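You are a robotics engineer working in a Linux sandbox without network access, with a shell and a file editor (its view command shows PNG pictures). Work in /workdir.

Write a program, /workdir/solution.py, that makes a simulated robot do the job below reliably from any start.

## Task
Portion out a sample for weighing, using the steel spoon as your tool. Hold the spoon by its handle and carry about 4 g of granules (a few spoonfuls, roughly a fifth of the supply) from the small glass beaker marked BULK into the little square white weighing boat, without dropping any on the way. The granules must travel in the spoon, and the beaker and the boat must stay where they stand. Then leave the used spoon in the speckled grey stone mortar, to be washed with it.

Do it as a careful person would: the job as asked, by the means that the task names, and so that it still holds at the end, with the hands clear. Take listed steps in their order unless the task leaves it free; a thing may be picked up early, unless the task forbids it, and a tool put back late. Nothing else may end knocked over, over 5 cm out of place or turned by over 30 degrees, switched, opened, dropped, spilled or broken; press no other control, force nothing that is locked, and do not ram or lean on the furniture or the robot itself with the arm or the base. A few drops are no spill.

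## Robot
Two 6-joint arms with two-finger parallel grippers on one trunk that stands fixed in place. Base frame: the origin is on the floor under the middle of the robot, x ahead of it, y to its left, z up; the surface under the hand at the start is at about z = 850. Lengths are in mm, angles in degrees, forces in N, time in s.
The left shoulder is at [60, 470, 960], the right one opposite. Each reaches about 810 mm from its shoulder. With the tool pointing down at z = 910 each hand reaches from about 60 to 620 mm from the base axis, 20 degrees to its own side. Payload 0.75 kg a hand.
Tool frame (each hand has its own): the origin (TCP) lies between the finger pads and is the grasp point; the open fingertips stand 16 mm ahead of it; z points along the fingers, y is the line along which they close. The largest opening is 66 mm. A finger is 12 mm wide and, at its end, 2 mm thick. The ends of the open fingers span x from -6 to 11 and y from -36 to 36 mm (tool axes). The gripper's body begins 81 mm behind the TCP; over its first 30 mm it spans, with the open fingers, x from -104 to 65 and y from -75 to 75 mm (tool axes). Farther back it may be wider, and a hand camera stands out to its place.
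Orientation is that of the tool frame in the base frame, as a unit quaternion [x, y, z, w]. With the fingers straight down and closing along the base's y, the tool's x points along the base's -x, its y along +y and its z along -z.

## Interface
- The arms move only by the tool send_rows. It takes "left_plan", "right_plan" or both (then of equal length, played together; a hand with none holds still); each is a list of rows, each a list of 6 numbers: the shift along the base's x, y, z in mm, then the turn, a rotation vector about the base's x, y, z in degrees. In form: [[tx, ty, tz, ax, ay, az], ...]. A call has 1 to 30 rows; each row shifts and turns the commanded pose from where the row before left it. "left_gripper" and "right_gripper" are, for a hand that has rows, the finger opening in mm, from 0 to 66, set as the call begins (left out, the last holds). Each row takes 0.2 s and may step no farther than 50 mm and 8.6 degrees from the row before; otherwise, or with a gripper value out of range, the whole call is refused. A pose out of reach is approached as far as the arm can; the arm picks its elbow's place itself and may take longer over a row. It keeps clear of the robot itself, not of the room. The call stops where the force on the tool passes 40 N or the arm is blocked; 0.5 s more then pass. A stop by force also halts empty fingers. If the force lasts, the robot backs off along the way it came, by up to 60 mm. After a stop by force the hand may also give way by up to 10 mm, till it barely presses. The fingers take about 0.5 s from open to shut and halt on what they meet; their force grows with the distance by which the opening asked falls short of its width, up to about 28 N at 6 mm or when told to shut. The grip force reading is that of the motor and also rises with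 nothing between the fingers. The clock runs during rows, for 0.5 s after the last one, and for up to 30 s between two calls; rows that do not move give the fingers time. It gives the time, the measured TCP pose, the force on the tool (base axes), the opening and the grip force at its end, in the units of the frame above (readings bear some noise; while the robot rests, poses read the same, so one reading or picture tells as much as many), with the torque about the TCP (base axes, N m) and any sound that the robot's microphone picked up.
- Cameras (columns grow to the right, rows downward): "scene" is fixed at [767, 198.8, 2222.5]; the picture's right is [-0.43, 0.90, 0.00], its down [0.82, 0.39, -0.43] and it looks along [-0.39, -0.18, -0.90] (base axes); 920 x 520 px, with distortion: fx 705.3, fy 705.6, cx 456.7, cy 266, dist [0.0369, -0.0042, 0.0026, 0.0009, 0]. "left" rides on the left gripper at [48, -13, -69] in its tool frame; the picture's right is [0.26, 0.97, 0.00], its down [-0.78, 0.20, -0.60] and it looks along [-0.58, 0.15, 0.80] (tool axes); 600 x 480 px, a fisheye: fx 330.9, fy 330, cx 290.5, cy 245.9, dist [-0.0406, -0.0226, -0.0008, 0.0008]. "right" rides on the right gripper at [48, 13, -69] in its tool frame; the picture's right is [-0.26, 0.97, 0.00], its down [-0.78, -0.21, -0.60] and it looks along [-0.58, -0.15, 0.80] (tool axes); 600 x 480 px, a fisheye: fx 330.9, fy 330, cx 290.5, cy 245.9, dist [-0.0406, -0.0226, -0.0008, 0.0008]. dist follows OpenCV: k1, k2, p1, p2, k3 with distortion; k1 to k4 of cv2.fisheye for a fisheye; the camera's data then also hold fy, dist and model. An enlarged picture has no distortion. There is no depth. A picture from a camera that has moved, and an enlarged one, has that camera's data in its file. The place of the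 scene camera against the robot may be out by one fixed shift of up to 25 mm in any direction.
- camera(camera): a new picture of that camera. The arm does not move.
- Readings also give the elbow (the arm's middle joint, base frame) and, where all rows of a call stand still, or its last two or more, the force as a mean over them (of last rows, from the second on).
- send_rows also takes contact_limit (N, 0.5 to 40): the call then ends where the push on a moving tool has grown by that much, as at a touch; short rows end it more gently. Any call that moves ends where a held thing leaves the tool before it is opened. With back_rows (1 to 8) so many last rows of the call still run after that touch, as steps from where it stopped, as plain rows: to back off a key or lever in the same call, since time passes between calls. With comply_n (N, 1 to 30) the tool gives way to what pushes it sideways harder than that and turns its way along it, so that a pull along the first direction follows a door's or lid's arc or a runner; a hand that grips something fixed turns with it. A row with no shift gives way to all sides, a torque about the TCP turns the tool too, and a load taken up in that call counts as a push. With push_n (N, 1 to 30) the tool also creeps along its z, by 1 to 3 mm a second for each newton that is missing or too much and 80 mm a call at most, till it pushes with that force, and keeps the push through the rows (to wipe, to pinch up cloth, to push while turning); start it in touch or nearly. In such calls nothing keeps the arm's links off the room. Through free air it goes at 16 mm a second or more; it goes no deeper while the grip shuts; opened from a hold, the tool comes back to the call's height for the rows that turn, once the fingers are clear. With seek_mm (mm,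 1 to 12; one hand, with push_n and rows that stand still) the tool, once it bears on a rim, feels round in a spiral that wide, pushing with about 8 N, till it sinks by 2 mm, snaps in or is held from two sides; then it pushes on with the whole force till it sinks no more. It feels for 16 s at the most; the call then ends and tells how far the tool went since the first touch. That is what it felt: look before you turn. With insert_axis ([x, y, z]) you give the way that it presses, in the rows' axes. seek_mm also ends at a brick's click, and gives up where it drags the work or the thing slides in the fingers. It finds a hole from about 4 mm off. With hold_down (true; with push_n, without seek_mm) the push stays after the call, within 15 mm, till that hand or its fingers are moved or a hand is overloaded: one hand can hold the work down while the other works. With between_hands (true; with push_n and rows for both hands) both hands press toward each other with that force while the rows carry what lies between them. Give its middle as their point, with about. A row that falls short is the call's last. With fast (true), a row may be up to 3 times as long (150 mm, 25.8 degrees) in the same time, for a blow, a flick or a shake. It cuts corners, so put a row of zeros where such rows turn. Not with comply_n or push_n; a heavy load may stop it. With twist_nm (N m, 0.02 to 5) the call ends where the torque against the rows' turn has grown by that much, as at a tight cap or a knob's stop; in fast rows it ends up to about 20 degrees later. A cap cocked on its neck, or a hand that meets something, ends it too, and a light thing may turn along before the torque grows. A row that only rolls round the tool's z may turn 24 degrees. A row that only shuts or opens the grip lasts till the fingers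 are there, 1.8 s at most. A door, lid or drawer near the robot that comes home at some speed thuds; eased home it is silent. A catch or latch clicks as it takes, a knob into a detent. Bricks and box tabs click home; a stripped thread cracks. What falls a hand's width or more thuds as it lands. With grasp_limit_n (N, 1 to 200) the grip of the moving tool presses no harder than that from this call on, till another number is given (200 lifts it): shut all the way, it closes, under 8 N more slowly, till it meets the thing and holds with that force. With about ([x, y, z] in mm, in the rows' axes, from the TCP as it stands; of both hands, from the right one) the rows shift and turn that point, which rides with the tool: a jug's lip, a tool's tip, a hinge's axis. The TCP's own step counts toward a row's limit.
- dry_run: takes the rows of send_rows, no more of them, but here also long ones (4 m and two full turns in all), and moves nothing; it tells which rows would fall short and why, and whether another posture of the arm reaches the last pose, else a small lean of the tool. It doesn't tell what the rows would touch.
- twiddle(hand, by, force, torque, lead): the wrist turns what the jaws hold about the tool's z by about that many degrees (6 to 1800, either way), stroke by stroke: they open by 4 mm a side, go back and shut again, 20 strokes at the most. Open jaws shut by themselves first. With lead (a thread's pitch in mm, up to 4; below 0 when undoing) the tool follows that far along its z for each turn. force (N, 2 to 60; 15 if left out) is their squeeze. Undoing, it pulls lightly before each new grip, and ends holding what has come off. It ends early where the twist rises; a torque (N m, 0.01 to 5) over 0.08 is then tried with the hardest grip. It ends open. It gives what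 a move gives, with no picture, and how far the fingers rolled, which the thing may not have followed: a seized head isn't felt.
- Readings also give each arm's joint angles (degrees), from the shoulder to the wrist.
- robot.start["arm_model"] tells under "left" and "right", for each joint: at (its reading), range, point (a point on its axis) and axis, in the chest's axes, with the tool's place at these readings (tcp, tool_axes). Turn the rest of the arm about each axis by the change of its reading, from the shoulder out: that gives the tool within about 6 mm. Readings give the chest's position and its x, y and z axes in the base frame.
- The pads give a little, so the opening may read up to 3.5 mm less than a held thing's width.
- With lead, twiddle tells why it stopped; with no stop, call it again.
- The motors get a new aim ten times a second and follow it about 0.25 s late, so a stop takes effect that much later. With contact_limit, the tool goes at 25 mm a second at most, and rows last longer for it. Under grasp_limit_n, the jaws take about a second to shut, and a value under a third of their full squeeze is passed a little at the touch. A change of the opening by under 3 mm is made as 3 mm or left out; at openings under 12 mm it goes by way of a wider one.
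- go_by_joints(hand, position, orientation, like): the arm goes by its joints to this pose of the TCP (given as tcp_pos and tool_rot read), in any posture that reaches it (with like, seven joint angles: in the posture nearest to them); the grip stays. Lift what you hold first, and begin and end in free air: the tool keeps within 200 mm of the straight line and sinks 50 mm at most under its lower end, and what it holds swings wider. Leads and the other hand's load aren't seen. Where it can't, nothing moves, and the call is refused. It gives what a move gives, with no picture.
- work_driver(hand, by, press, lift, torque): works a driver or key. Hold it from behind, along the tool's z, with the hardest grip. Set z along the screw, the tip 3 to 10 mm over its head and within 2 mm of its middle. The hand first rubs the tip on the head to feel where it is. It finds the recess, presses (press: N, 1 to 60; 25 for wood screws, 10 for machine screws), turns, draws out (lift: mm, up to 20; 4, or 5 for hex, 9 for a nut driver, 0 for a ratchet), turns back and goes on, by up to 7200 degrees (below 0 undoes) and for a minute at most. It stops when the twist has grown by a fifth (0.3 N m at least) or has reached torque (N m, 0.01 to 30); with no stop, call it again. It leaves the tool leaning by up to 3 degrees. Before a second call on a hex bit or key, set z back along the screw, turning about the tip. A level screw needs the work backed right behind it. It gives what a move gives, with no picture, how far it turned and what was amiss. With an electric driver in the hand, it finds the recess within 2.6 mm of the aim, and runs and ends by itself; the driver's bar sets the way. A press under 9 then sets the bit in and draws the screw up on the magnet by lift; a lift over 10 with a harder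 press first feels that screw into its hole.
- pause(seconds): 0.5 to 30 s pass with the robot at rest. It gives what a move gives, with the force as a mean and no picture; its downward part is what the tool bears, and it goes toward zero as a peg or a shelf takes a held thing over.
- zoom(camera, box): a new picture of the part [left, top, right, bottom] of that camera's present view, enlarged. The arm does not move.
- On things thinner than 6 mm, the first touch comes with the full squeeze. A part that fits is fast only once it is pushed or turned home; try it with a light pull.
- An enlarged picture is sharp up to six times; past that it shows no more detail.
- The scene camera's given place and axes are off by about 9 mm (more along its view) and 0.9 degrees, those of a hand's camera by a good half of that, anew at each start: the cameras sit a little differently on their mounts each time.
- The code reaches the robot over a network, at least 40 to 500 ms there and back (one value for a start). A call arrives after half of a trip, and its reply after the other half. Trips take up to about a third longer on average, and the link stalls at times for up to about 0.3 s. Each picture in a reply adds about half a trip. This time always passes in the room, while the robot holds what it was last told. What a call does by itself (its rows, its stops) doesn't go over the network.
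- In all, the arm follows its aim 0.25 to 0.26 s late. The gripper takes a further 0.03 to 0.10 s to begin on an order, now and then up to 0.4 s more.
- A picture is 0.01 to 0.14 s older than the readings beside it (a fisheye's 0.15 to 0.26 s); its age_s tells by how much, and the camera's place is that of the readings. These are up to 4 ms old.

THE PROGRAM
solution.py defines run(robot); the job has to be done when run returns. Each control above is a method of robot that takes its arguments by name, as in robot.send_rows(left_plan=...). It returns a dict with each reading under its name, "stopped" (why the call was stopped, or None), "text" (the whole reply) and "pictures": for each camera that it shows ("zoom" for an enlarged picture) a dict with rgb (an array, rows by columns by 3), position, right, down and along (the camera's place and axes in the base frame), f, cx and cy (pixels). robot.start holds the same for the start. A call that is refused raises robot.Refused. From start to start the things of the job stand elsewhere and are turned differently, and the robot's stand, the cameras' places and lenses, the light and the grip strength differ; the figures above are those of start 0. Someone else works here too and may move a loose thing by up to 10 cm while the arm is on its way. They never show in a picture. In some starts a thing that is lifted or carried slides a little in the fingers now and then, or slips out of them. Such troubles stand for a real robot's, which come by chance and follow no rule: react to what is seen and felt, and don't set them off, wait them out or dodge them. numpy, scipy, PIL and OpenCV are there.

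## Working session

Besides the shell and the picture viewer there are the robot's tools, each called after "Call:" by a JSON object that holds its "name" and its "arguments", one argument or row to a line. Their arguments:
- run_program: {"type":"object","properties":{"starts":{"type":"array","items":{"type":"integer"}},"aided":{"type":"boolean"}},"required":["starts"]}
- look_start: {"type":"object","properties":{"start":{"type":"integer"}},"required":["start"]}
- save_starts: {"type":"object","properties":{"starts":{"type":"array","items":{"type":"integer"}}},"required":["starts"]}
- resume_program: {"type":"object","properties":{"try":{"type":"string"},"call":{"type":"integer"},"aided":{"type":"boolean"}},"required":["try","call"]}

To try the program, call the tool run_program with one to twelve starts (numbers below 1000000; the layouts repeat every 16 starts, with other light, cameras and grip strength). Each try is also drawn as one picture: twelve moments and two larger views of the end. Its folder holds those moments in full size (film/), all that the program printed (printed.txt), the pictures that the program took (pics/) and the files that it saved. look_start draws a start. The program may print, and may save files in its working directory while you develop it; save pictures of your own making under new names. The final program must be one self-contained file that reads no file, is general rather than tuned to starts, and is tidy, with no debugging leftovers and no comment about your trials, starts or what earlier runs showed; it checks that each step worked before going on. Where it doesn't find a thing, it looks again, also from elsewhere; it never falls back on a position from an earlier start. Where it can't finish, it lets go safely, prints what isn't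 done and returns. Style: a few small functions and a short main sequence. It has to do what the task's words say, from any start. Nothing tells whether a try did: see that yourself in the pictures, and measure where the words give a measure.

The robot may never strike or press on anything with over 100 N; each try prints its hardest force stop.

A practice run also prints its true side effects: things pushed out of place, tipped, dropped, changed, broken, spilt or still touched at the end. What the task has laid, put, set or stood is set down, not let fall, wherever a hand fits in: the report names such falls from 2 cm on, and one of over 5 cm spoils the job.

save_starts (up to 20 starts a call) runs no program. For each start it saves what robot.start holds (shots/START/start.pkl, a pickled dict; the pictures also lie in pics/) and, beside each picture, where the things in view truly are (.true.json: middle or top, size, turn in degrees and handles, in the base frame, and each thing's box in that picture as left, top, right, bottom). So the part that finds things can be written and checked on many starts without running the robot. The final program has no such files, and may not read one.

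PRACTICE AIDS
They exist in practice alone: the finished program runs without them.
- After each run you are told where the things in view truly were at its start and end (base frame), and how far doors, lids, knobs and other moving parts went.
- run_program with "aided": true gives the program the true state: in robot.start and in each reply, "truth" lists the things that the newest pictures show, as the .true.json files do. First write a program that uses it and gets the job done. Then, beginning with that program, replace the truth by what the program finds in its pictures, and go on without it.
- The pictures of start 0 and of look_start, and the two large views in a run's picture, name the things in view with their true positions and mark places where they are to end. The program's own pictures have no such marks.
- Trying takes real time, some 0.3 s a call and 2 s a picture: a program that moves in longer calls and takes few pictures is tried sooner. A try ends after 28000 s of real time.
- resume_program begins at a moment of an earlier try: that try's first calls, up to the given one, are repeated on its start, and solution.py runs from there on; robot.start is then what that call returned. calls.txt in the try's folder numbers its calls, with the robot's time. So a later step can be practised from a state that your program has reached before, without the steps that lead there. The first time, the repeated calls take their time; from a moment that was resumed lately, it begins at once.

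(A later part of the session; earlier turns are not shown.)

```bash
cd /workdir; ls; wc -l src/*.py; cat src/a_geom.py src/b_arm.py
```

```text
cal.pkl
cal2.pkl
dev.py
devhead.py
exp1.py
exp2.py
exp3.py
exp4.py
exp5.py
exp6.py
exp7.py
lib0.py
lib1.py
mont.py
pics
runs
shots
solution.py
src
start0
t.py
t2.py
t3.py
t4.py
t5.py
t6.py
t7.py
t8.py
tools.py
v
vis0.py
   69 src/a_geom.py
  141 src/b_arm.py
  128 src/c_vision.py
  117 src/d_fit.py
  151 src/e_bench.py
  606 total
import cv2
import numpy as np
from scipy.ndimage import gaussian_filter1d
from scipy.optimize import least_squares
from scipy.spatial import cKDTree
from scipy.spatial.transform import Rotation

TABLE = 850.0
UP = np.array([0.0, 0.0, 1.0])
BEAKER_HEIGHT, BEAKER_RIM, BEAKER_BORE = 72.5, 26.9, 24.0
BOAT_HEIGHT, BOAT_HALF = 16.0, 30.4
MORTAR_HEIGHT, MORTAR_RADIUS = 90.0, 64.0

# The spoon in its own frame: origin at the tip, x from the handle to the tip, z up when it lies flat.
SPOON_X = np.array([-140, -138.7, -136.8, -133.8, -126, -116, -106, -96, -87, -77, -67, -57, -50, -47, -44.3,
                    -40.3, -35.4, -30.5, -24.6, -17.7, -12.8, -7.9, -3.9, -1, 0])
SPOON_HALF = np.array([0, 2.7, 4.1, 4.7, 4.6, 4.2, 3.8, 3.3, 2.9, 2.4, 2.1, 2.1, 2.5, 3.7, 7.2,
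                       10.5, 12.8, 14, 14.4, 13.7, 12.3, 9.8, 6.9, 3, 0])
SPOON_EDGE = np.array([-7.1, -7.2, -7.3, -7.5, -8, -7.4, -5.5, -3.7, -2.1, -0.3, 1.5, 3, 2.9, 2.2, 1.3,
                       0.5, 0, 0, 0, 0, 0, 0, 0, 0, 0])
SPOON_DEPTH = 9.3


class Trouble(Exception):
    """A step did not work."""


def turn(vector):
    return Rotation.from_rotvec(vector, degrees=True).as_matrix()


def turn_of(matrix):
    return Rotation.from_matrix(matrix).as_rotvec(degrees=True)


def rx(a):
    c, s = np.cos(np.radians(a)), np.sin(np.radians(a))
    return np.array([[1, 0, 0], [0, c, -s], [0, s, c]])


def ry(a):
    c, s = np.cos(np.radians(a)), np.sin(np.radians(a))
    return np.array([[c, 0, s], [0, 1, 0], [-s, 0, c]])


def rz(a):
    c, s = np.cos(np.radians(a)), np.sin(np.radians(a))
    return np.array([[c, -s, 0], [s, c, 0], [0, 0, 1]])


def pose(position, axes=np.eye(3)):
    matrix = np.eye(4)
    matrix[:3, :3], matrix[:3, 3] = axes, position
    return matrix


def apply(frame, points):
    return np.asarray(points, float) @ frame[:3, :3].T + frame[:3, 3]


def nudge(step):
    return pose(step[:3], turn(step[3:]))


def azimuth(vector):
    return np.degrees(np.arctan2(vector[1], vector[0]))


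inv, norm = np.linalg.inv, np.linalg.norm


SHOULDER = np.array([60.0, -470.0, 960.0])
UPPER_ARM, FOREARM, HAND = np.array([59.55, 0, 300]), 300.0, 199.7
JOINT_LOW, JOINT_HIGH = np.array([-60, -60, 22, -165, 12, -168]), np.array([120, 66, 160, 165, 121, 168])
SAG = np.array([0, 0.16, 0.12, 0.5, 0.3, 0])               # degrees a joint gives for each N m of gravity
FRICTION = np.array([0.15, 1.05, 0.45, 0.2, 0.25, 0.15])   # degrees a joint trails its command


def forward(q):
    upper = rz(q[0]) @ ry(q[1])
    fore = upper @ ry(q[2])
    axes = fore @ rz(q[3]) @ ry(q[4]) @ rz(q[5])
    return pose(SHOULDER + upper @ UPPER_ARM + fore[:, 2] * FOREARM + axes[:, 2] * HAND, axes)


def inverse(tool):
    """The right arm's joint angles for a tool pose; stretched toward it where it is out of reach."""
    wrist = tool[:3, 3] - tool[:3, 2] * HAND - SHOULDER
    upper, crook = norm(UPPER_ARM), np.degrees(np.arctan2(UPPER_ARM[0], UPPER_ARM[2]))
    bend = np.arccos(np.clip((wrist @ wrist - upper**2 - FOREARM**2) / (2 * upper * FOREARM), -1, 1))
    lean = np.arctan2(norm(wrist[:2]), wrist[2]) - np.arctan2(FOREARM * np.sin(bend), upper + FOREARM * np.cos(bend))
    m = (rz(azimuth(wrist)) @ ry(np.degrees(lean + bend))).T @ tool[:3, :3]
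    return np.array([azimuth(wrist), np.degrees(lean) - crook, np.degrees(bend) + crook, azimuth(m[:, 2]),
                     np.degrees(np.arccos(np.clip(m[2, 2], -1, 1))), azimuth([-m[2, 0], m[2, 1]])])


def gravity_torque(q):
    upper = rz(q[0]) @ ry(q[1])
    fore = upper @ ry(q[2])
    roll = fore @ rz(q[3])
    hand = 72 * (roll @ ry(q[4]))[:, 2]
    lower = hand + 1.35 * FOREARM * fore[:, 2]
    levers = [hand, lower + 2.2 * upper @ UPPER_ARM, lower, hand, hand, hand]
    axes = [UP, upper[:, 1], upper[:, 1], fore[:, 2], roll[:, 1], UP]
    return 9.81e-3 * np.einsum('ij,ij->i', np.cross(UP, levers), axes)


def pointing(heading, pitch):
    """Tool axes with the fingers pitch degrees below level and the camera's side toward heading."""
    return rz(heading) @ ry(pitch + 90) @ rz(180)


def between(start, end, mm, degrees):
    """Even steps from one pose to another, the first left out."""
    shift, twist = end[:3, 3] - start[:3, 3], turn_of(end[:3, :3] @ start[:3, :3].T)
    count = int(max(norm(shift) / mm, norm(twist) / degrees)) + 1
    return [pose(start[:3, 3] + shift * k, turn(twist * k) @ start[:3, :3]) for k in np.arange(1, count + 1) / count]


def by_joints(start, end, degrees=5):
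    return list(np.linspace(start, end, int(np.abs(end - start).max() / degrees) + 2)[1:])


class Arm:
    """The right arm, with its joints' zero errors, sag and friction made up for."""

    def __init__(self, robot):
        self.robot, self.zero, self.heading = robot, np.zeros(6), np.zeros(6)
        self.trim, self.friction, self.hold = np.zeros(6), FRICTION.copy(), None
        self.read(robot.start)
        self.given_mount = self.mount = inv(self.reading) @ View(robot.start['pictures']['right']).given

    def read(self, reply):
        self.reading = pose(reply['right_tcp_pos'], Rotation.from_quat(reply['right_tool_rot']).as_matrix())
        self.opening = reply['right_opening']

    @property
    def q(self):
        return inverse(self.reading) + self.zero

    @property
    def tool(self):
        return forward(self.q)

    def reset(self, hand, tool):
        """Sends a hand to a known commanded pose."""
        self.read(self.robot.go_by_joints(hand=hand, position=tool[:3, 3].tolist(),
                                          orientation=Rotation.from_matrix(tool[:3, :3]).as_quat().tolist()))
        if hand == 'right':
            self.command, self.goal = tool, self.q

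    def aim_for(self, q):
        return forward(q - self.zero - SAG * gravity_torque(q) + self.trim + self.friction * self.heading)

    def play(self, path, rest=0, grip=None, touching=False):
        """Moves through a list of joint angles. Returns how far the tool rests from the last of them."""
        rows, here = [], self.q
        for q in path:
            moving = np.abs(q - here) > 0.06
            self.heading, here = np.where(moving, np.sign(q - here), self.heading), np.where(moving, q, here)
            for step in between(self.command, self.aim_for(q), 49, 8.5):
                rows.append([*(step - self.command)[:3, 3], *turn_of(step[:3, :3] @ self.command[:3, :3].T)])
                self.command = step
        rows = np.array(rows + [[0] * 6] * rest, float).tolist()
        for first in range(0, len(rows), 30):
            fingers = {} if grip is None else {'right_gripper': grip}
            reply = self.robot.send_rows(right_plan=rows[first:first + 30], **fingers)
            self.read(reply)
            if reply['stopped']:
                self.command, self.goal = self.reading, self.q
                raise Trouble(reply['stopped'])
        self.goal = path[-1]
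        miss = self.tool[:3, 3] - forward(self.goal)[:3, 3]
        if LOG is not None: LOG.append(dict(q=self.q, goal=self.goal, c=inverse(self.command) + self.zero, h=self.heading, touching=touching, miss=miss))  # DEV
        if norm(miss) > 20:
            self.command, self.goal = self.aim_for(self.q), self.q
            raise Trouble('the arm fell short of its goal')
        if not touching:
            error = np.clip(self.q - self.goal, -1, 1)
            self.trim -= 0.3 * error
            self.friction = np.clip(self.friction - 0.2 * error * self.heading, 0, 2 * FRICTION)
        return miss

    def line(self, tools, mm=20, degrees=6, **options):
        """Moves the tool in straight lines through the poses."""
        steps = [forward(self.goal)]
        for tool in tools:
            steps += between(steps[-1], tool, mm, degrees)
        return self.play([inverse(step) for step in steps[1:]], **options)

    def settle(self, tool, within=1.0):
        """Moves straight to a pose and corrects till the tool rests there."""
        for _ in range(4):
            if norm(self.line([tool])) < within:
                break

    def grip(self, opening, rows=3):
        """Sets the fingers with the arm at rest and bearing on nothing."""
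        self.heading = np.zeros(6)
        self.play([self.q], rest=rows, grip=opening, touching=True)

    def look(self):
        return self.view_of(self.robot.camera(camera='right')['pictures']['right'])

    def view_of(self, picture):
        view = View(picture)
        view.angles, view.opening = inverse(view.given @ inv(self.given_mount)), self.opening
        view.tool = forward(view.angles + self.zero)
        view.frame = view.tool @ self.mount
        return view
```

```bash
cd /workdir; cat src/c_vision.py src/d_fit.py
```

```text
class View:
    """A picture together with the pose of its camera."""

    def __init__(self, picture):
        self.lens, self.rgb, self.tool = picture, picture['rgb'], None
        self.grey = self.rgb.astype(np.float32).mean(2)
        self.given = pose(picture['position'], np.column_stack([picture[k] for k in ('right', 'down', 'along')]))
        self.frame = self.given.copy()

    def project(self, points):
        x, y, z = np.moveaxis((np.asarray(points, float) - self.frame[:3, 3]) @ self.frame[:3, :3], -1, 0)
        model, k = self.lens.get('model'), self.lens.get('dist')
        if model == 'fisheye':
            r = np.hypot(x, y) + 1e-9
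            t = np.arctan2(r, z)
            scale = t * (1 + k[0] * t**2 + k[1] * t**4 + k[2] * t**6 + k[3] * t**8) / r
            a, b = x * scale, y * scale
        else:
            a, b = x / np.maximum(z, 1), y / np.maximum(z, 1)
            if k is not None and len(k) == 5:
                r = a * a + b * b
                scale = 1 + k[0] * r + k[1] * r**2 + k[4] * r**3
                a, b = (a * scale + 2 * k[2] * a * b + k[3] * (r + 2 * a * a),
                        b * scale + 2 * k[3] * a * b + k[2] * (r + 2 * b * b))
        f = self.lens['f']
        return np.stack([f * a + self.lens['cx'], self.lens.get('fy', f) * b + self.lens['cy']], -1)

    def sees(self, points):
        """Which points lie in the picture and not behind a finger."""
        pixels = self.project(points)
        seen = ((pixels >= 4) & (pixels < np.array(self.grey.shape[::-1]) - 4)).all(-1)
        if self.tool is not None:
            eye, ends = (apply(inv(self.tool), p) for p in (self.frame[:3, 3], points))
            for x in (-6, 9):
                part = (x - eye[0]) / (ends[:, 0] - eye[0] + 1e-9)
                crossing = eye + part[:, None] * (ends - eye)
                seen &= ~((part > 0) & (part < 0.9) & (crossing[:, 2] < 18 - max(x, 0))
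                          & (np.abs(crossing[:, 1]) > self.opening / 2 + 2))
        return seen

    def sample(self, pixels, image=None):
        u, v = np.moveaxis(pixels.astype(np.float32), -1, 0)
        return cv2.remap(self.grey if image is None else image, u, v, cv2.INTER_LINEAR,
                         borderMode=cv2.BORDER_REPLICATE)

    def from_above(self, centre, half, step, image=None):
        """The picture laid on the level plane through centre, and the point under each of its pixels."""
        half = np.broadcast_to(half, 2)
        x, y = np.meshgrid(np.arange(-half[0], half[0], step), np.arange(-half[1], half[1], step))
        points = np.stack([x, y, 0 * x], -1) + centre
        image = self.grey if image is None else image
        blur = 0.4 * step * self.lens['f'] / norm(centre - self.frame[:3, 3])
        if blur > 0.6:
            image = cv2.GaussianBlur(image, (0, 0), blur)
        return self.sample(self.project(points), image), points


def stencil(half, step):
    ticks = np.arange(-round(half / step), round(half / step) + 1) * step
    return np.meshgrid(ticks, ticks)


def best_match(image, points, templates, method=cv2.TM_CCOEFF_NORMED):
    """The score, the place and the key of the template that fits best."""
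    found = []
    for key, template in templates.items():
        _, score, _, (u, v) = cv2.minMaxLoc(cv2.matchTemplate(image, template.astype(np.float32), method))
        found.append((score, points[v + len(template) // 2, u + len(template) // 2], key))
    return max(found, key=lambda match: match[0])


def contrast(image, size):
    """How much each pixel stands out from the bench round it."""
    ground = cv2.medianBlur(np.clip(image, 0, 255).astype(np.uint8), size).astype(np.float32)
    slope = np.hypot(cv2.Sobel(image, cv2.CV_32F, 1, 0), cv2.Sobel(image, cv2.CV_32F, 0, 1)) / 4
    return np.minimum((np.abs(image - ground) + slope) / (ground + 15), 0.6)


def spot_beaker(view, centre, half):
    image, points = view.from_above(np.r_[centre[:2], TABLE + BEAKER_HEIGHT], np.add(half, 36), 0.8)
    image = cv2.GaussianBlur(image, (0, 0), 0.8)
    ridges = cv2.morphologyEx(image, cv2.MORPH_TOPHAT, cv2.getStructuringElement(cv2.MORPH_ELLIPSE, (9, 9)))
    radius, rings = np.hypot(*stencil(35, 0.8)), {}
    for size in (0.9, 0.95, 1, 1.05, 1.1):
        off = np.abs(radius - BEAKER_RIM * size)
        ring, flanks = np.exp(-0.5 * (off / 1.2)**2), np.exp(-0.5 * (off - 4)**2)
        rings[size] = ring / ring.sum() - flanks / flanks.sum()
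    score, place, size = best_match(np.minimum(ridges / (image + 10), 0.35), points, rings, cv2.TM_CCORR)
    return score / 0.04, pose(place), size


def spot_boat(view, centre, half):
    image, points = view.from_above(np.r_[centre[:2], TABLE + BOAT_HEIGHT], np.add(half, 46), 1.5)
    x, y = stencil(45, 1.5)
    squares = {}
    for yaw in range(0, 90, 6):
        (c, s), _ = rz(yaw)[:2, :2].T
        squares[yaw] = np.clip(BOAT_HALF - np.maximum(np.abs(x * c + y * s), np.abs(y * c - x * s)), -1, 1)
    score, place, yaw = best_match(image, points, squares)
    return score / 0.7, pose(place, rz(yaw)), 1


def spot_mortar(view, centre, half):
    image, points = view.from_above(np.r_[centre[:2], TABLE + MORTAR_HEIGHT], np.add(half, 80), 2)
    speckle = cv2.GaussianBlur(contrast(image, 9), (0, 0), 1.2)
    disc = np.clip(MORTAR_RADIUS - np.hypot(*stencil(78, 2)), -2, 2)
    score, place, _ = best_match(speckle, points, {0: disc - disc.mean()}, cv2.TM_CCORR)
    return score / np.abs(disc).sum() / 0.05, pose(place), 1


def spot_spoon(view, centre, half):
    image, points = view.from_above(np.r_[centre[:2], TABLE + 7], np.add(half, 82), 1.5)
    x, y = stencil(80, 1.5)
    shapes = {}
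    for yaw in range(0, 360, 4):
        (c, s), _ = rz(yaw)[:2, :2].T
        along, across = x * c + y * s - 70, np.abs(y * c - x * s)
        off = np.hypot(np.maximum(np.abs(along + 70) - 70, 0),
                       np.maximum(across - np.interp(along, SPOON_X, SPOON_HALF), 0))
        shape = np.zeros_like(x)
        for part in (along < -92, (along >= -92) & (along < -46), along >= -46):
            body, ground = part & (off < 0.7), part & (off > 3) & (off < 10)
            shape += body / body.sum() - 1.5 * ground / ground.sum()
        shapes[yaw] = shape / 3
    score, place, yaw = best_match(contrast(image, 25), points, shapes, cv2.TM_CCORR)
    return score / 0.15, pose(place + rz(yaw) @ [70, 0, SPOON_DEPTH - 7], rz(yaw)), 1


def enlarged(robot, camera, view, at, half):
    """An enlarged picture of what lies within half of a point."""
    size = np.array(view.grey.shape[::-1])
    reach = min(view.lens['f'] * half / norm(at - view.frame[:3, 3]), size.min() / 2)
    centre = np.clip(view.project(at), reach, size - reach)
    box = np.r_[centre - reach, centre + reach].round().astype(int).tolist()
    return robot.zoom(camera=camera, box=box)['pictures']['zoom']


def loop_outline(x, y, z, spacing):
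    """Points along a closed line that runs anticlockwise, and its direction at each."""
    corners = np.column_stack(np.broadcast_arrays(x, y, z))
    corners = np.vstack([corners, corners[:1]])
    length = np.r_[0, np.cumsum(norm(np.diff(corners, axis=0), axis=1))]
    marks = np.arange(0, length[-1], spacing)
    here, back, ahead = (np.column_stack([np.interp((marks + d) % length[-1], length, c) for c in corners.T])
                         for d in (0, -1, 1))
    return here, (ahead - back) / 2


ROUND = np.radians(np.arange(0, 360, 2))
CORNERS = np.radians([a + b for a in (0, 90, 180, 270) for b in np.linspace(1, 89, 8)])
OUTLINES = {
    'beaker': loop_outline(BEAKER_RIM * np.cos(ROUND), BEAKER_RIM * np.sin(ROUND), 0, 2),
    'boat': loop_outline(*(7 * f(CORNERS) + (BOAT_HALF - 7) * np.sign(f(CORNERS)) for f in (np.cos, np.sin)), 0, 3),
    'mortar': loop_outline(MORTAR_RADIUS * np.cos(ROUND), MORTAR_RADIUS * np.sin(ROUND), -4, 4),
    'spoon': loop_outline(np.r_[SPOON_X, SPOON_X[-2:0:-1]], np.r_[-SPOON_HALF, SPOON_HALF[-2:0:-1]],
                          np.r_[SPOON_EDGE, SPOON_EDGE[-2:0:-1]], 1.5)}


def edge_strength(name, lines):
    """How well each place along lines that run outward across the thing's outline suits that outline."""
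    if name == 'beaker':
        lines = gaussian_filter1d(lines, 5, axis=1)
        flanks = np.roll(lines, 24, 1), np.roll(lines, -24, 1)
        return (lines - 0.5 * np.maximum(*flanks) - 0.25 * np.add(*flanks)) / 25
    if name == 'boat':
        return -gaussian_filter1d(lines, 4, axis=1, order=1) / 4
    slope = np.abs(gaussian_filter1d(lines, 2, axis=1, order=1))
    slope /= slope + 0.8
    beyond = np.mean([np.roll(slope, -k, 1) for k in range(8, 28, 2)], 0)
    return (slope - 1.5 * beyond) * 3


def find_edges(view, name, frame, reach):
    """For each point of the outline: the edge pixel near it, the way across (mm a pixel) and a weight."""
    points, directions = OUTLINES[name]
    pixels = view.project(apply(frame, points))
    along = view.project(apply(frame, points + 0.2 * directions)) - pixels
    across = np.c_[-along[:, 1], along[:, 0]] / (norm(along, axis=1)[:, None] + 1e-9)
    if (view.frame[:3, 3] - frame[:3, 3]) @ frame[:3, 2] < 0:
        across = -across
    scale = view.lens['f'] / norm(apply(frame, points) - view.frame[:3, 3], axis=1)[:, None]
    offsets = np.arange(-reach - 3, reach + 3.05, 0.1)
    lines = view.sample(pixels[:, None] + (across * scale)[:, None] * offsets[:, None])
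    strength, offsets = edge_strength(name, lines)[:, 30:-30], offsets[30:-30]
    best = np.argmax(strength * np.exp(-0.5 * (offsets / reach)**2), 1)
    weight = np.clip(strength[np.arange(len(best)), best], 0, 1)
    return pixels + across * scale * offsets[best, None], across / scale, weight, view.sees(apply(frame, points))


def fit_outline(views, name, guess, spread, reaches=(5, 3, 1.5, 0.8), pivot=(0, 0, 0)):
    """The pose near guess (spread: mm and degrees about pivot, in its own axes) at which the outline meets the
    pictures' edges, and the share of the outline in view that does."""
    points, step, spread = OUTLINES[name][0], np.zeros(6), np.array(spread, float)

    def moved(step):
        return guess @ pose(pivot) @ nudge(step) @ inv(pose(pivot))

    def gaps(step):
        placed = apply(moved(step), points)
        return np.concatenate([((view.project(placed) - e[0]) * e[1]).sum(1) for view, e in zip(views, edges)])

    for reach in reaches:
        edges = [find_edges(view, name, moved(step), reach) for view in views]
        weight, seen = (np.concatenate([e[k] for e in edges]) for k in (2, 3))
        step = least_squares(lambda s: np.r_[np.arcsinh(gaps(s) * 5 / reach) * weight * seen / 2, s / spread],
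                             step, loss='soft_l1', x_scale=spread, max_nfev=12).x
    good = (np.abs(gaps(step)) < 0.2 + 0.3 * reaches[-1]) & (weight > 0.4) & seen
    return moved(step), good.sum() / max(seen.sum(), len(seen) / 2)


SPOTTERS = {'beaker': spot_beaker, 'boat': spot_boat, 'mortar': spot_mortar, 'spoon': spot_spoon}


def sight(view, name, near, half):
    """Where a thing lies from the camera, by its outline alone; None where it isn't seen."""
    score, frame, size = SPOTTERS[name](view, near, half)
    frame[:3, 3] = view.frame[:3, 3] + (frame[:3, 3] - view.frame[:3, 3]) / size
    frame, share = fit_outline([view], name, frame, [10, 10, 20, 4, 4, 10], (6, 4, 2, 1))
    return (inv(view.frame) @ frame)[:3, 3] if score > 1 and share > 0.75 else None


def adjust(given_mount, sightings, places):
    """The joints' zero errors, the camera's mount and the things' places that fit all sightings together."""
    names = list(places)
    spread = np.r_[0.4, 0.6, 4, 4, 4, 4, 4, 4, 0.4, 0.4, 0.4, 3, [60] * 2 * len(names), [0.004] * len(names)]

    def unpack(x):
        shifts = x[12:12 + 2 * len(names)].reshape(-1, 2)
        return (np.r_[0, x[:5]], given_mount @ nudge(x[5:11]),
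                {name: places[name] + np.r_[shift, x[11]] for name, shift in zip(names, shifts)})

    def errors(x):
        zero, mount, found = unpack(x)
        out = []
        for angles, name, seen in sightings:
            off = apply(inv(forward(angles + zero) @ mount), found[name]) - seen * (1 + x[names.index(name) - len(names)])
            out.append(off - 0.75 * seen * (off @ seen) / (seen @ seen))
        return np.array(out)

    x = np.zeros(len(spread))
    for loss in ('linear', 'cauchy'):
        x = least_squares(lambda x: np.r_[errors(x).ravel() / 0.8, x / spread / 2.5], x, loss=loss, x_scale=spread).x
    return (*unpack(x), norm(errors(x), axis=1))
```

```bash
cd /workdir; cat src/e_bench.py exp7.py devhead.py dev.py
```

```text
WORK_CENTRE, WORK_HALF = np.array([400.0, -80.0, TABLE]), (200, 470)
CARRY_HEIGHT, SAFE_HEIGHT = 98.0, 125.0
HAND_POINTS = np.array([[x, y * w, z] for z in (-81, -111, -150) for y in (-1, -0.5, 0, 0.5, 1)
                        for x, w in ((-104, 45), (-75, 50), (-45, 60), (-15, 75), (15, 75), (40, 55), (65, 35))]
                       + [[x, 13 + y, -62] for x in (35, 65) for y in (-18, 18)], float)
FINGER_POINTS = np.array([[x, y, z] for z, xs, w in ((14, (0,), 5), (0, (-6, 9), 8), (-20, (-8, 14), 15),
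                                                     (-40, (-12, 20), 28), (-60, (-16, 25), 40))
                          for x in xs for y in (-w, 0, w)], float)
SPOON_POINTS = np.vstack([OUTLINES['spoon'][0][::5], [[-23, 0, -9.3], [-12, 0, -7.6], [-34, 0, -7.2]]])


class Bench:
    """Where the things of the job stand, and how high the bench is built up everywhere else."""

    def __init__(self, robot):
        self.robot, self.at, self.z, self.shift = robot, {}, TABLE, np.zeros(3)
        self.clutter = np.zeros((0, 2))

    def overhead(self):
        view = View(self.robot.camera(camera='scene')['pictures']['scene'])
        view.frame[:3, 3] += self.shift
        return view

    def note_clutter(self, view):
        """Takes everything bright or coloured that isn't part of the job for a tall thing."""
        view.frame = pose(self.shift) @ view.given
        image, points = view.from_above(np.array([460.0, -100.0, TABLE]), (300, 640), 4, view.rgb)
        grey = image.mean(2)
        marked = (grey > 2.5 * np.median(grey[60:-60, 30:-30])) | (np.ptp(image, axis=2) > 40)
        for name, radius in (('boat', 60), ('beaker', 55), ('mortar', 105)):
            marked &= norm(points[..., :2] - self.at[name][:2, 3], axis=2) > radius
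        marked = cv2.morphologyEx(marked.astype(np.uint8), cv2.MORPH_OPEN, np.ones((5, 5), np.uint8))
        _, blobs = cv2.connectedComponents(marked)
        marked[np.isin(blobs, blobs[:, :12])] = 0
        self.clutter = points[::3, ::3][marked[::3, ::3] > 0][:, :2]

    def height(self, points, margin=12, but=None):
        """The height of what stands within margin of each point."""
        x = points[:, 0]
        height = np.where((x < 185) | (x > 640), 50.0, 0)
        if len(self.clutter):
            height[cKDTree(self.clutter).query(points[:, :2])[0] < margin + 12] = 92
        for name, radius, top in (('boat', 41, BOAT_HEIGHT), ('beaker', 29, BEAKER_HEIGHT),
                                  ('mortar', MORTAR_RADIUS, MORTAR_HEIGHT)):
            if name != but and name in self.at:
                near = norm(points[:, :2] - self.at[name][:2, 3], axis=1) < radius + margin
                height = np.maximum(height, near * top)
        return self.z + height

    def room(self, tools, points, **options):
        """The least gap between points of the tool and what stands below them."""
        placed = np.vstack([apply(tool, points) for tool in tools])
        return (placed[:, 2] - self.height(placed, **options)).min()


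def slack(tools):
    """How many degrees the joints stay inside their ranges along a run of poses."""
    q = np.array([inverse(tool) for tool in tools])
    if len(q) > 1 and np.abs(np.diff(q, axis=0)).max() > 90:
        return -90
    return min((q - JOINT_LOW).min(), (JOINT_HIGH - q).min())


def carried(arm):
    """Points of the hand and of what it holds."""
    return np.vstack([HAND_POINTS, FINGER_POINTS] + ([] if arm.hold is None else [apply(arm.hold, SPOON_POINTS)]))


def raised(tool, by):
    return pose(UP * by) @ tool


def travel(arm, bench, tool, **options):
    """Goes to a pose by the lowest arch that keeps the hand and its load off everything."""
    points, start = carried(arm), forward(arm.goal)

    def lifted(end, level):
        rise = max(0, bench.z + level - apply(end, points)[:, 2].min())
        return [inverse(step) for step in between(end, raised(end, rise), 25, 5)]

    for level in (0, 50, 85, 110, 140, 180, 220):
        up, down = lifted(start, level), lifted(tool, level)[::-1] + [inverse(tool)]
        over = by_joints(up[-1], down[0])
        ends = min(bench.room([start], points), bench.room([tool], points))
        if bench.room([forward(q) for q in over], points, margin=20) >= min(15, ends + 10 * (level > 0)):
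            break
    return arm.play(up + over + down[1:], **options)


def viewpoints(bench, arm, target, distance, ray=(-0.33, -0.1, 0.94), pitches=(50, 75, 100, 125)):
    """Free tool poses from which the hand's camera has a point along a ray of the tool's axes."""
    found, points = [], carried(arm)
    for pitch in pitches:
        for heading in range(0, 360, 15):
            axes = pointing(heading, pitch)
            tool = pose(target - axes @ (arm.mount[:3, 3] + distance * np.array(ray) / norm(ray)), axes)
            if slack([tool]) > 0 and bench.room([tool], points, margin=30) > 25:
                found.append(tool)
    if not found:
        raise Trouble('found no place to look from')
    return found


def nearest(arm, tools):
    return sorted(tools, key=lambda tool: norm(inverse(tool) - arm.goal))


def spot_anywhere(arm, bench, name):
    """Finds a thing from overhead, else with the hand's camera from several places."""
    score, frame, _ = SPOTTERS[name](bench.overhead(), WORK_CENTRE, WORK_HALF)
    if score > 1:
        yield frame
    for y in (-330, -130, 60):
        place = np.array([380.0, y, bench.z])
        travel(arm, bench, nearest(arm, viewpoints(bench, arm, place, 330, pitches=(60, 90, 110)))[0], rest=2)
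        for view, centre, half in ((arm.look(), place, (170, 200)), (bench.overhead(), WORK_CENTRE, WORK_HALF)):
            score, frame, _ = SPOTTERS[name](view, centre, half)
            if score > 1:
                yield frame


def survey(arm, bench):
    """Finds the beaker, the boat and the mortar, and calibrates the arm and its camera on the first two."""
    overhead = bench.overhead()
    for name in ('beaker', 'boat', 'mortar'):
        score, frame, _ = SPOTTERS[name](overhead, WORK_CENTRE, WORK_HALF)
        bench.at[name] = frame if score > 1 else next(spot_anywhere(arm, bench, name))
    rough = {name: bench.at[name][:3, 3].copy() for name in ('beaker', 'boat')}
    middle, apart = np.mean(list(rough.values()), 0), norm(rough['beaker'] - rough['boat'])
    tools = sorted(viewpoints(bench, arm, middle, max(230, 1.3 * apart)), key=lambda tool: inverse(tool)[5])
    sightings, places = [], rough
    for k in np.linspace(0, len(tools) - 1, 9).round().astype(int):
        travel(arm, bench, pose(np.mean(list(places.values()), 0) - middle) @ tools[k], rest=2)
        view = arm.look()
        for name in places:
            seen = sight(view, name, places[name], 60 if sightings else 90)
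            sightings += [] if seen is None else [(view.angles, name, seen)]
        if sightings:
            zero, arm.mount, places, errors = adjust(arm.given_mount, sightings, rough)
            arm.zero, arm.goal = zero, arm.goal + zero - arm.zero
    say('calibration', len(sightings), arm.zero, (arm.mount - arm.given_mount)[:3, 3], places, errors)  # DEV
    if len(sightings) < 11 or np.percentile(errors, 85) > 1.5:
        raise Trouble('could not calibrate the hand on the beaker and the boat')
    bench.z = places['boat'][2] - BOAT_HEIGHT
    bench.shift = np.mean([places[name] - rough[name] for name in places], 0)
    bench.at['mortar'][:3, 3] += bench.shift
    for name in places:
        bench.at[name][:3, 3] = places[name]
    bench.note_clutter(overhead)
def run(robot):
    arm=Arm(robot);bench=Bench(robot)
    arm.reset('left',pose([300,560,1130],pointing(200,90)))
    arm.reset('right',pose([250,-560,1130],pointing(155,90)))
    survey(arm,bench)
    say('z',bench.z,'shift',bench.shift,'clutter',len(bench.clutter))
    S=next(spot_anywhere(arm,bench,'spoon'));c=apply(S,[-70,0,0]);views=[]
    T=sorted(viewpoints(bench,arm,c,170),key=lambda t:inverse(t)[5])
    for k in np.linspace(0,len(T)-1,4).astype(int):
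        travel(arm,bench,T[k],rest=2);v=arm.look();views.append(('spoon',v))
        sc,F,_=spot_spoon(v,c,30);G,sh=fit_outline([v],'spoon',F,[6,6,1,12,.5,5],pivot=(-70,0,-9))
        say(sc,sh,apply(G,[-70,0,0]),Rotation.from_matrix(G[:3,:3]).as_euler('ZYX',degrees=True))
    for name,d,n in (('beaker',110,2),('mortar',260,4)):
        T=sorted(viewpoints(bench,arm,bench.at[name][:3,3],d,pitches=(20,35,50,75,100,125) if name=='mortar' else (75,100)),key=lambda t:inverse(t)[5])
        for k in np.linspace(0,len(T)-1,n).astype(int):
            travel(arm,bench,T[k],rest=2);v=arm.look();views.append((name,v))
    _pk.dump(dict(views=[(n,v.lens,v.tool,v.frame,v.opening) for n,v in views],at=bench.at,z=bench.z,S=G,log=LOG,clutter=bench.clutter),open('log.pkl','wb'))
import pickle as _pk, numpy as _np
_np.set_printoptions(precision=2, suppress=True, linewidth=200)
LOG = []
def say(*a): print(*a)
def thing(r, name):
    for t in r.get('truth', []):
        if name in t['name']: return t
import pickle,json,glob,time,sys,os
LOG=None
for f in sorted(glob.glob('/workdir/src/*.py')):exec(open(f).read())
np.set_printoptions(precision=2,suppress=True,linewidth=170)
from PIL import Image
def load(f):
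    p=json.load(open(f[:-4]+'.json'))
    for k in ['position','right','down','along','dist']:
        if k in p:p[k]=np.array(p[k],float)
    p['rgb']=np.array(Image.open(f).convert('RGB'));return p
class Fake:
    def __init__(s,n):s.start=pickle.load(open(f'/workdir/shots/{n}/start.pkl','rb'))
def save(f,im):Image.fromarray(im).save(f)
def vcat(ims):
    w=max(i.shape[1] for i in ims);return np.vstack([np.pad(i,((0,0),(0,w-i.shape[1]),(0,0))) for i in ims])
def hcat(ims):
    h=max(i.shape[0] for i in ims);return np.hstack([np.pad(i,((0,h-i.shape[0]),(0,0),(0,0))) for i in ims])
def grid(ims,c):return vcat([hcat(ims[i:i+c]) for i in range(0,len(ims),c)])
def draw(view,name,frame,k=3,pad=15,reach=None,txt=''):
    uv=view.project(apply(frame,OUTLINES[name][0]));ok=view.sees(apply(frame,OUTLINES[name][0]))
    if not ok.any():return view.rgb
    lo=np.maximum(uv[ok].min(0)-pad,0).astype(int);hi=(uv[ok].max(0)+pad).astype(int)
    im=cv2.resize(view.rgb[lo[1]:hi[1],lo[0]:hi[0]],None,fx=k,fy=k,interpolation=cv2.INTER_CUBIC)
    for p in uv[ok]:cv2.circle(im,tuple((((p-lo+.5)*k-.5)*16).astype(int)),16,(255,0,0),-1,16,4)
    if reach:
        e=find_edges(view,name,frame,reach)
        for p,w in zip(e[0],e[2]):
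            if w>.4:cv2.circle(im,tuple((((p-lo+.5)*k-.5)*16).astype(int)),16,(0,255,0),-1,16,4)
    cv2.putText(im,txt,(2,14),0,.5,(255,255,0));return im
```

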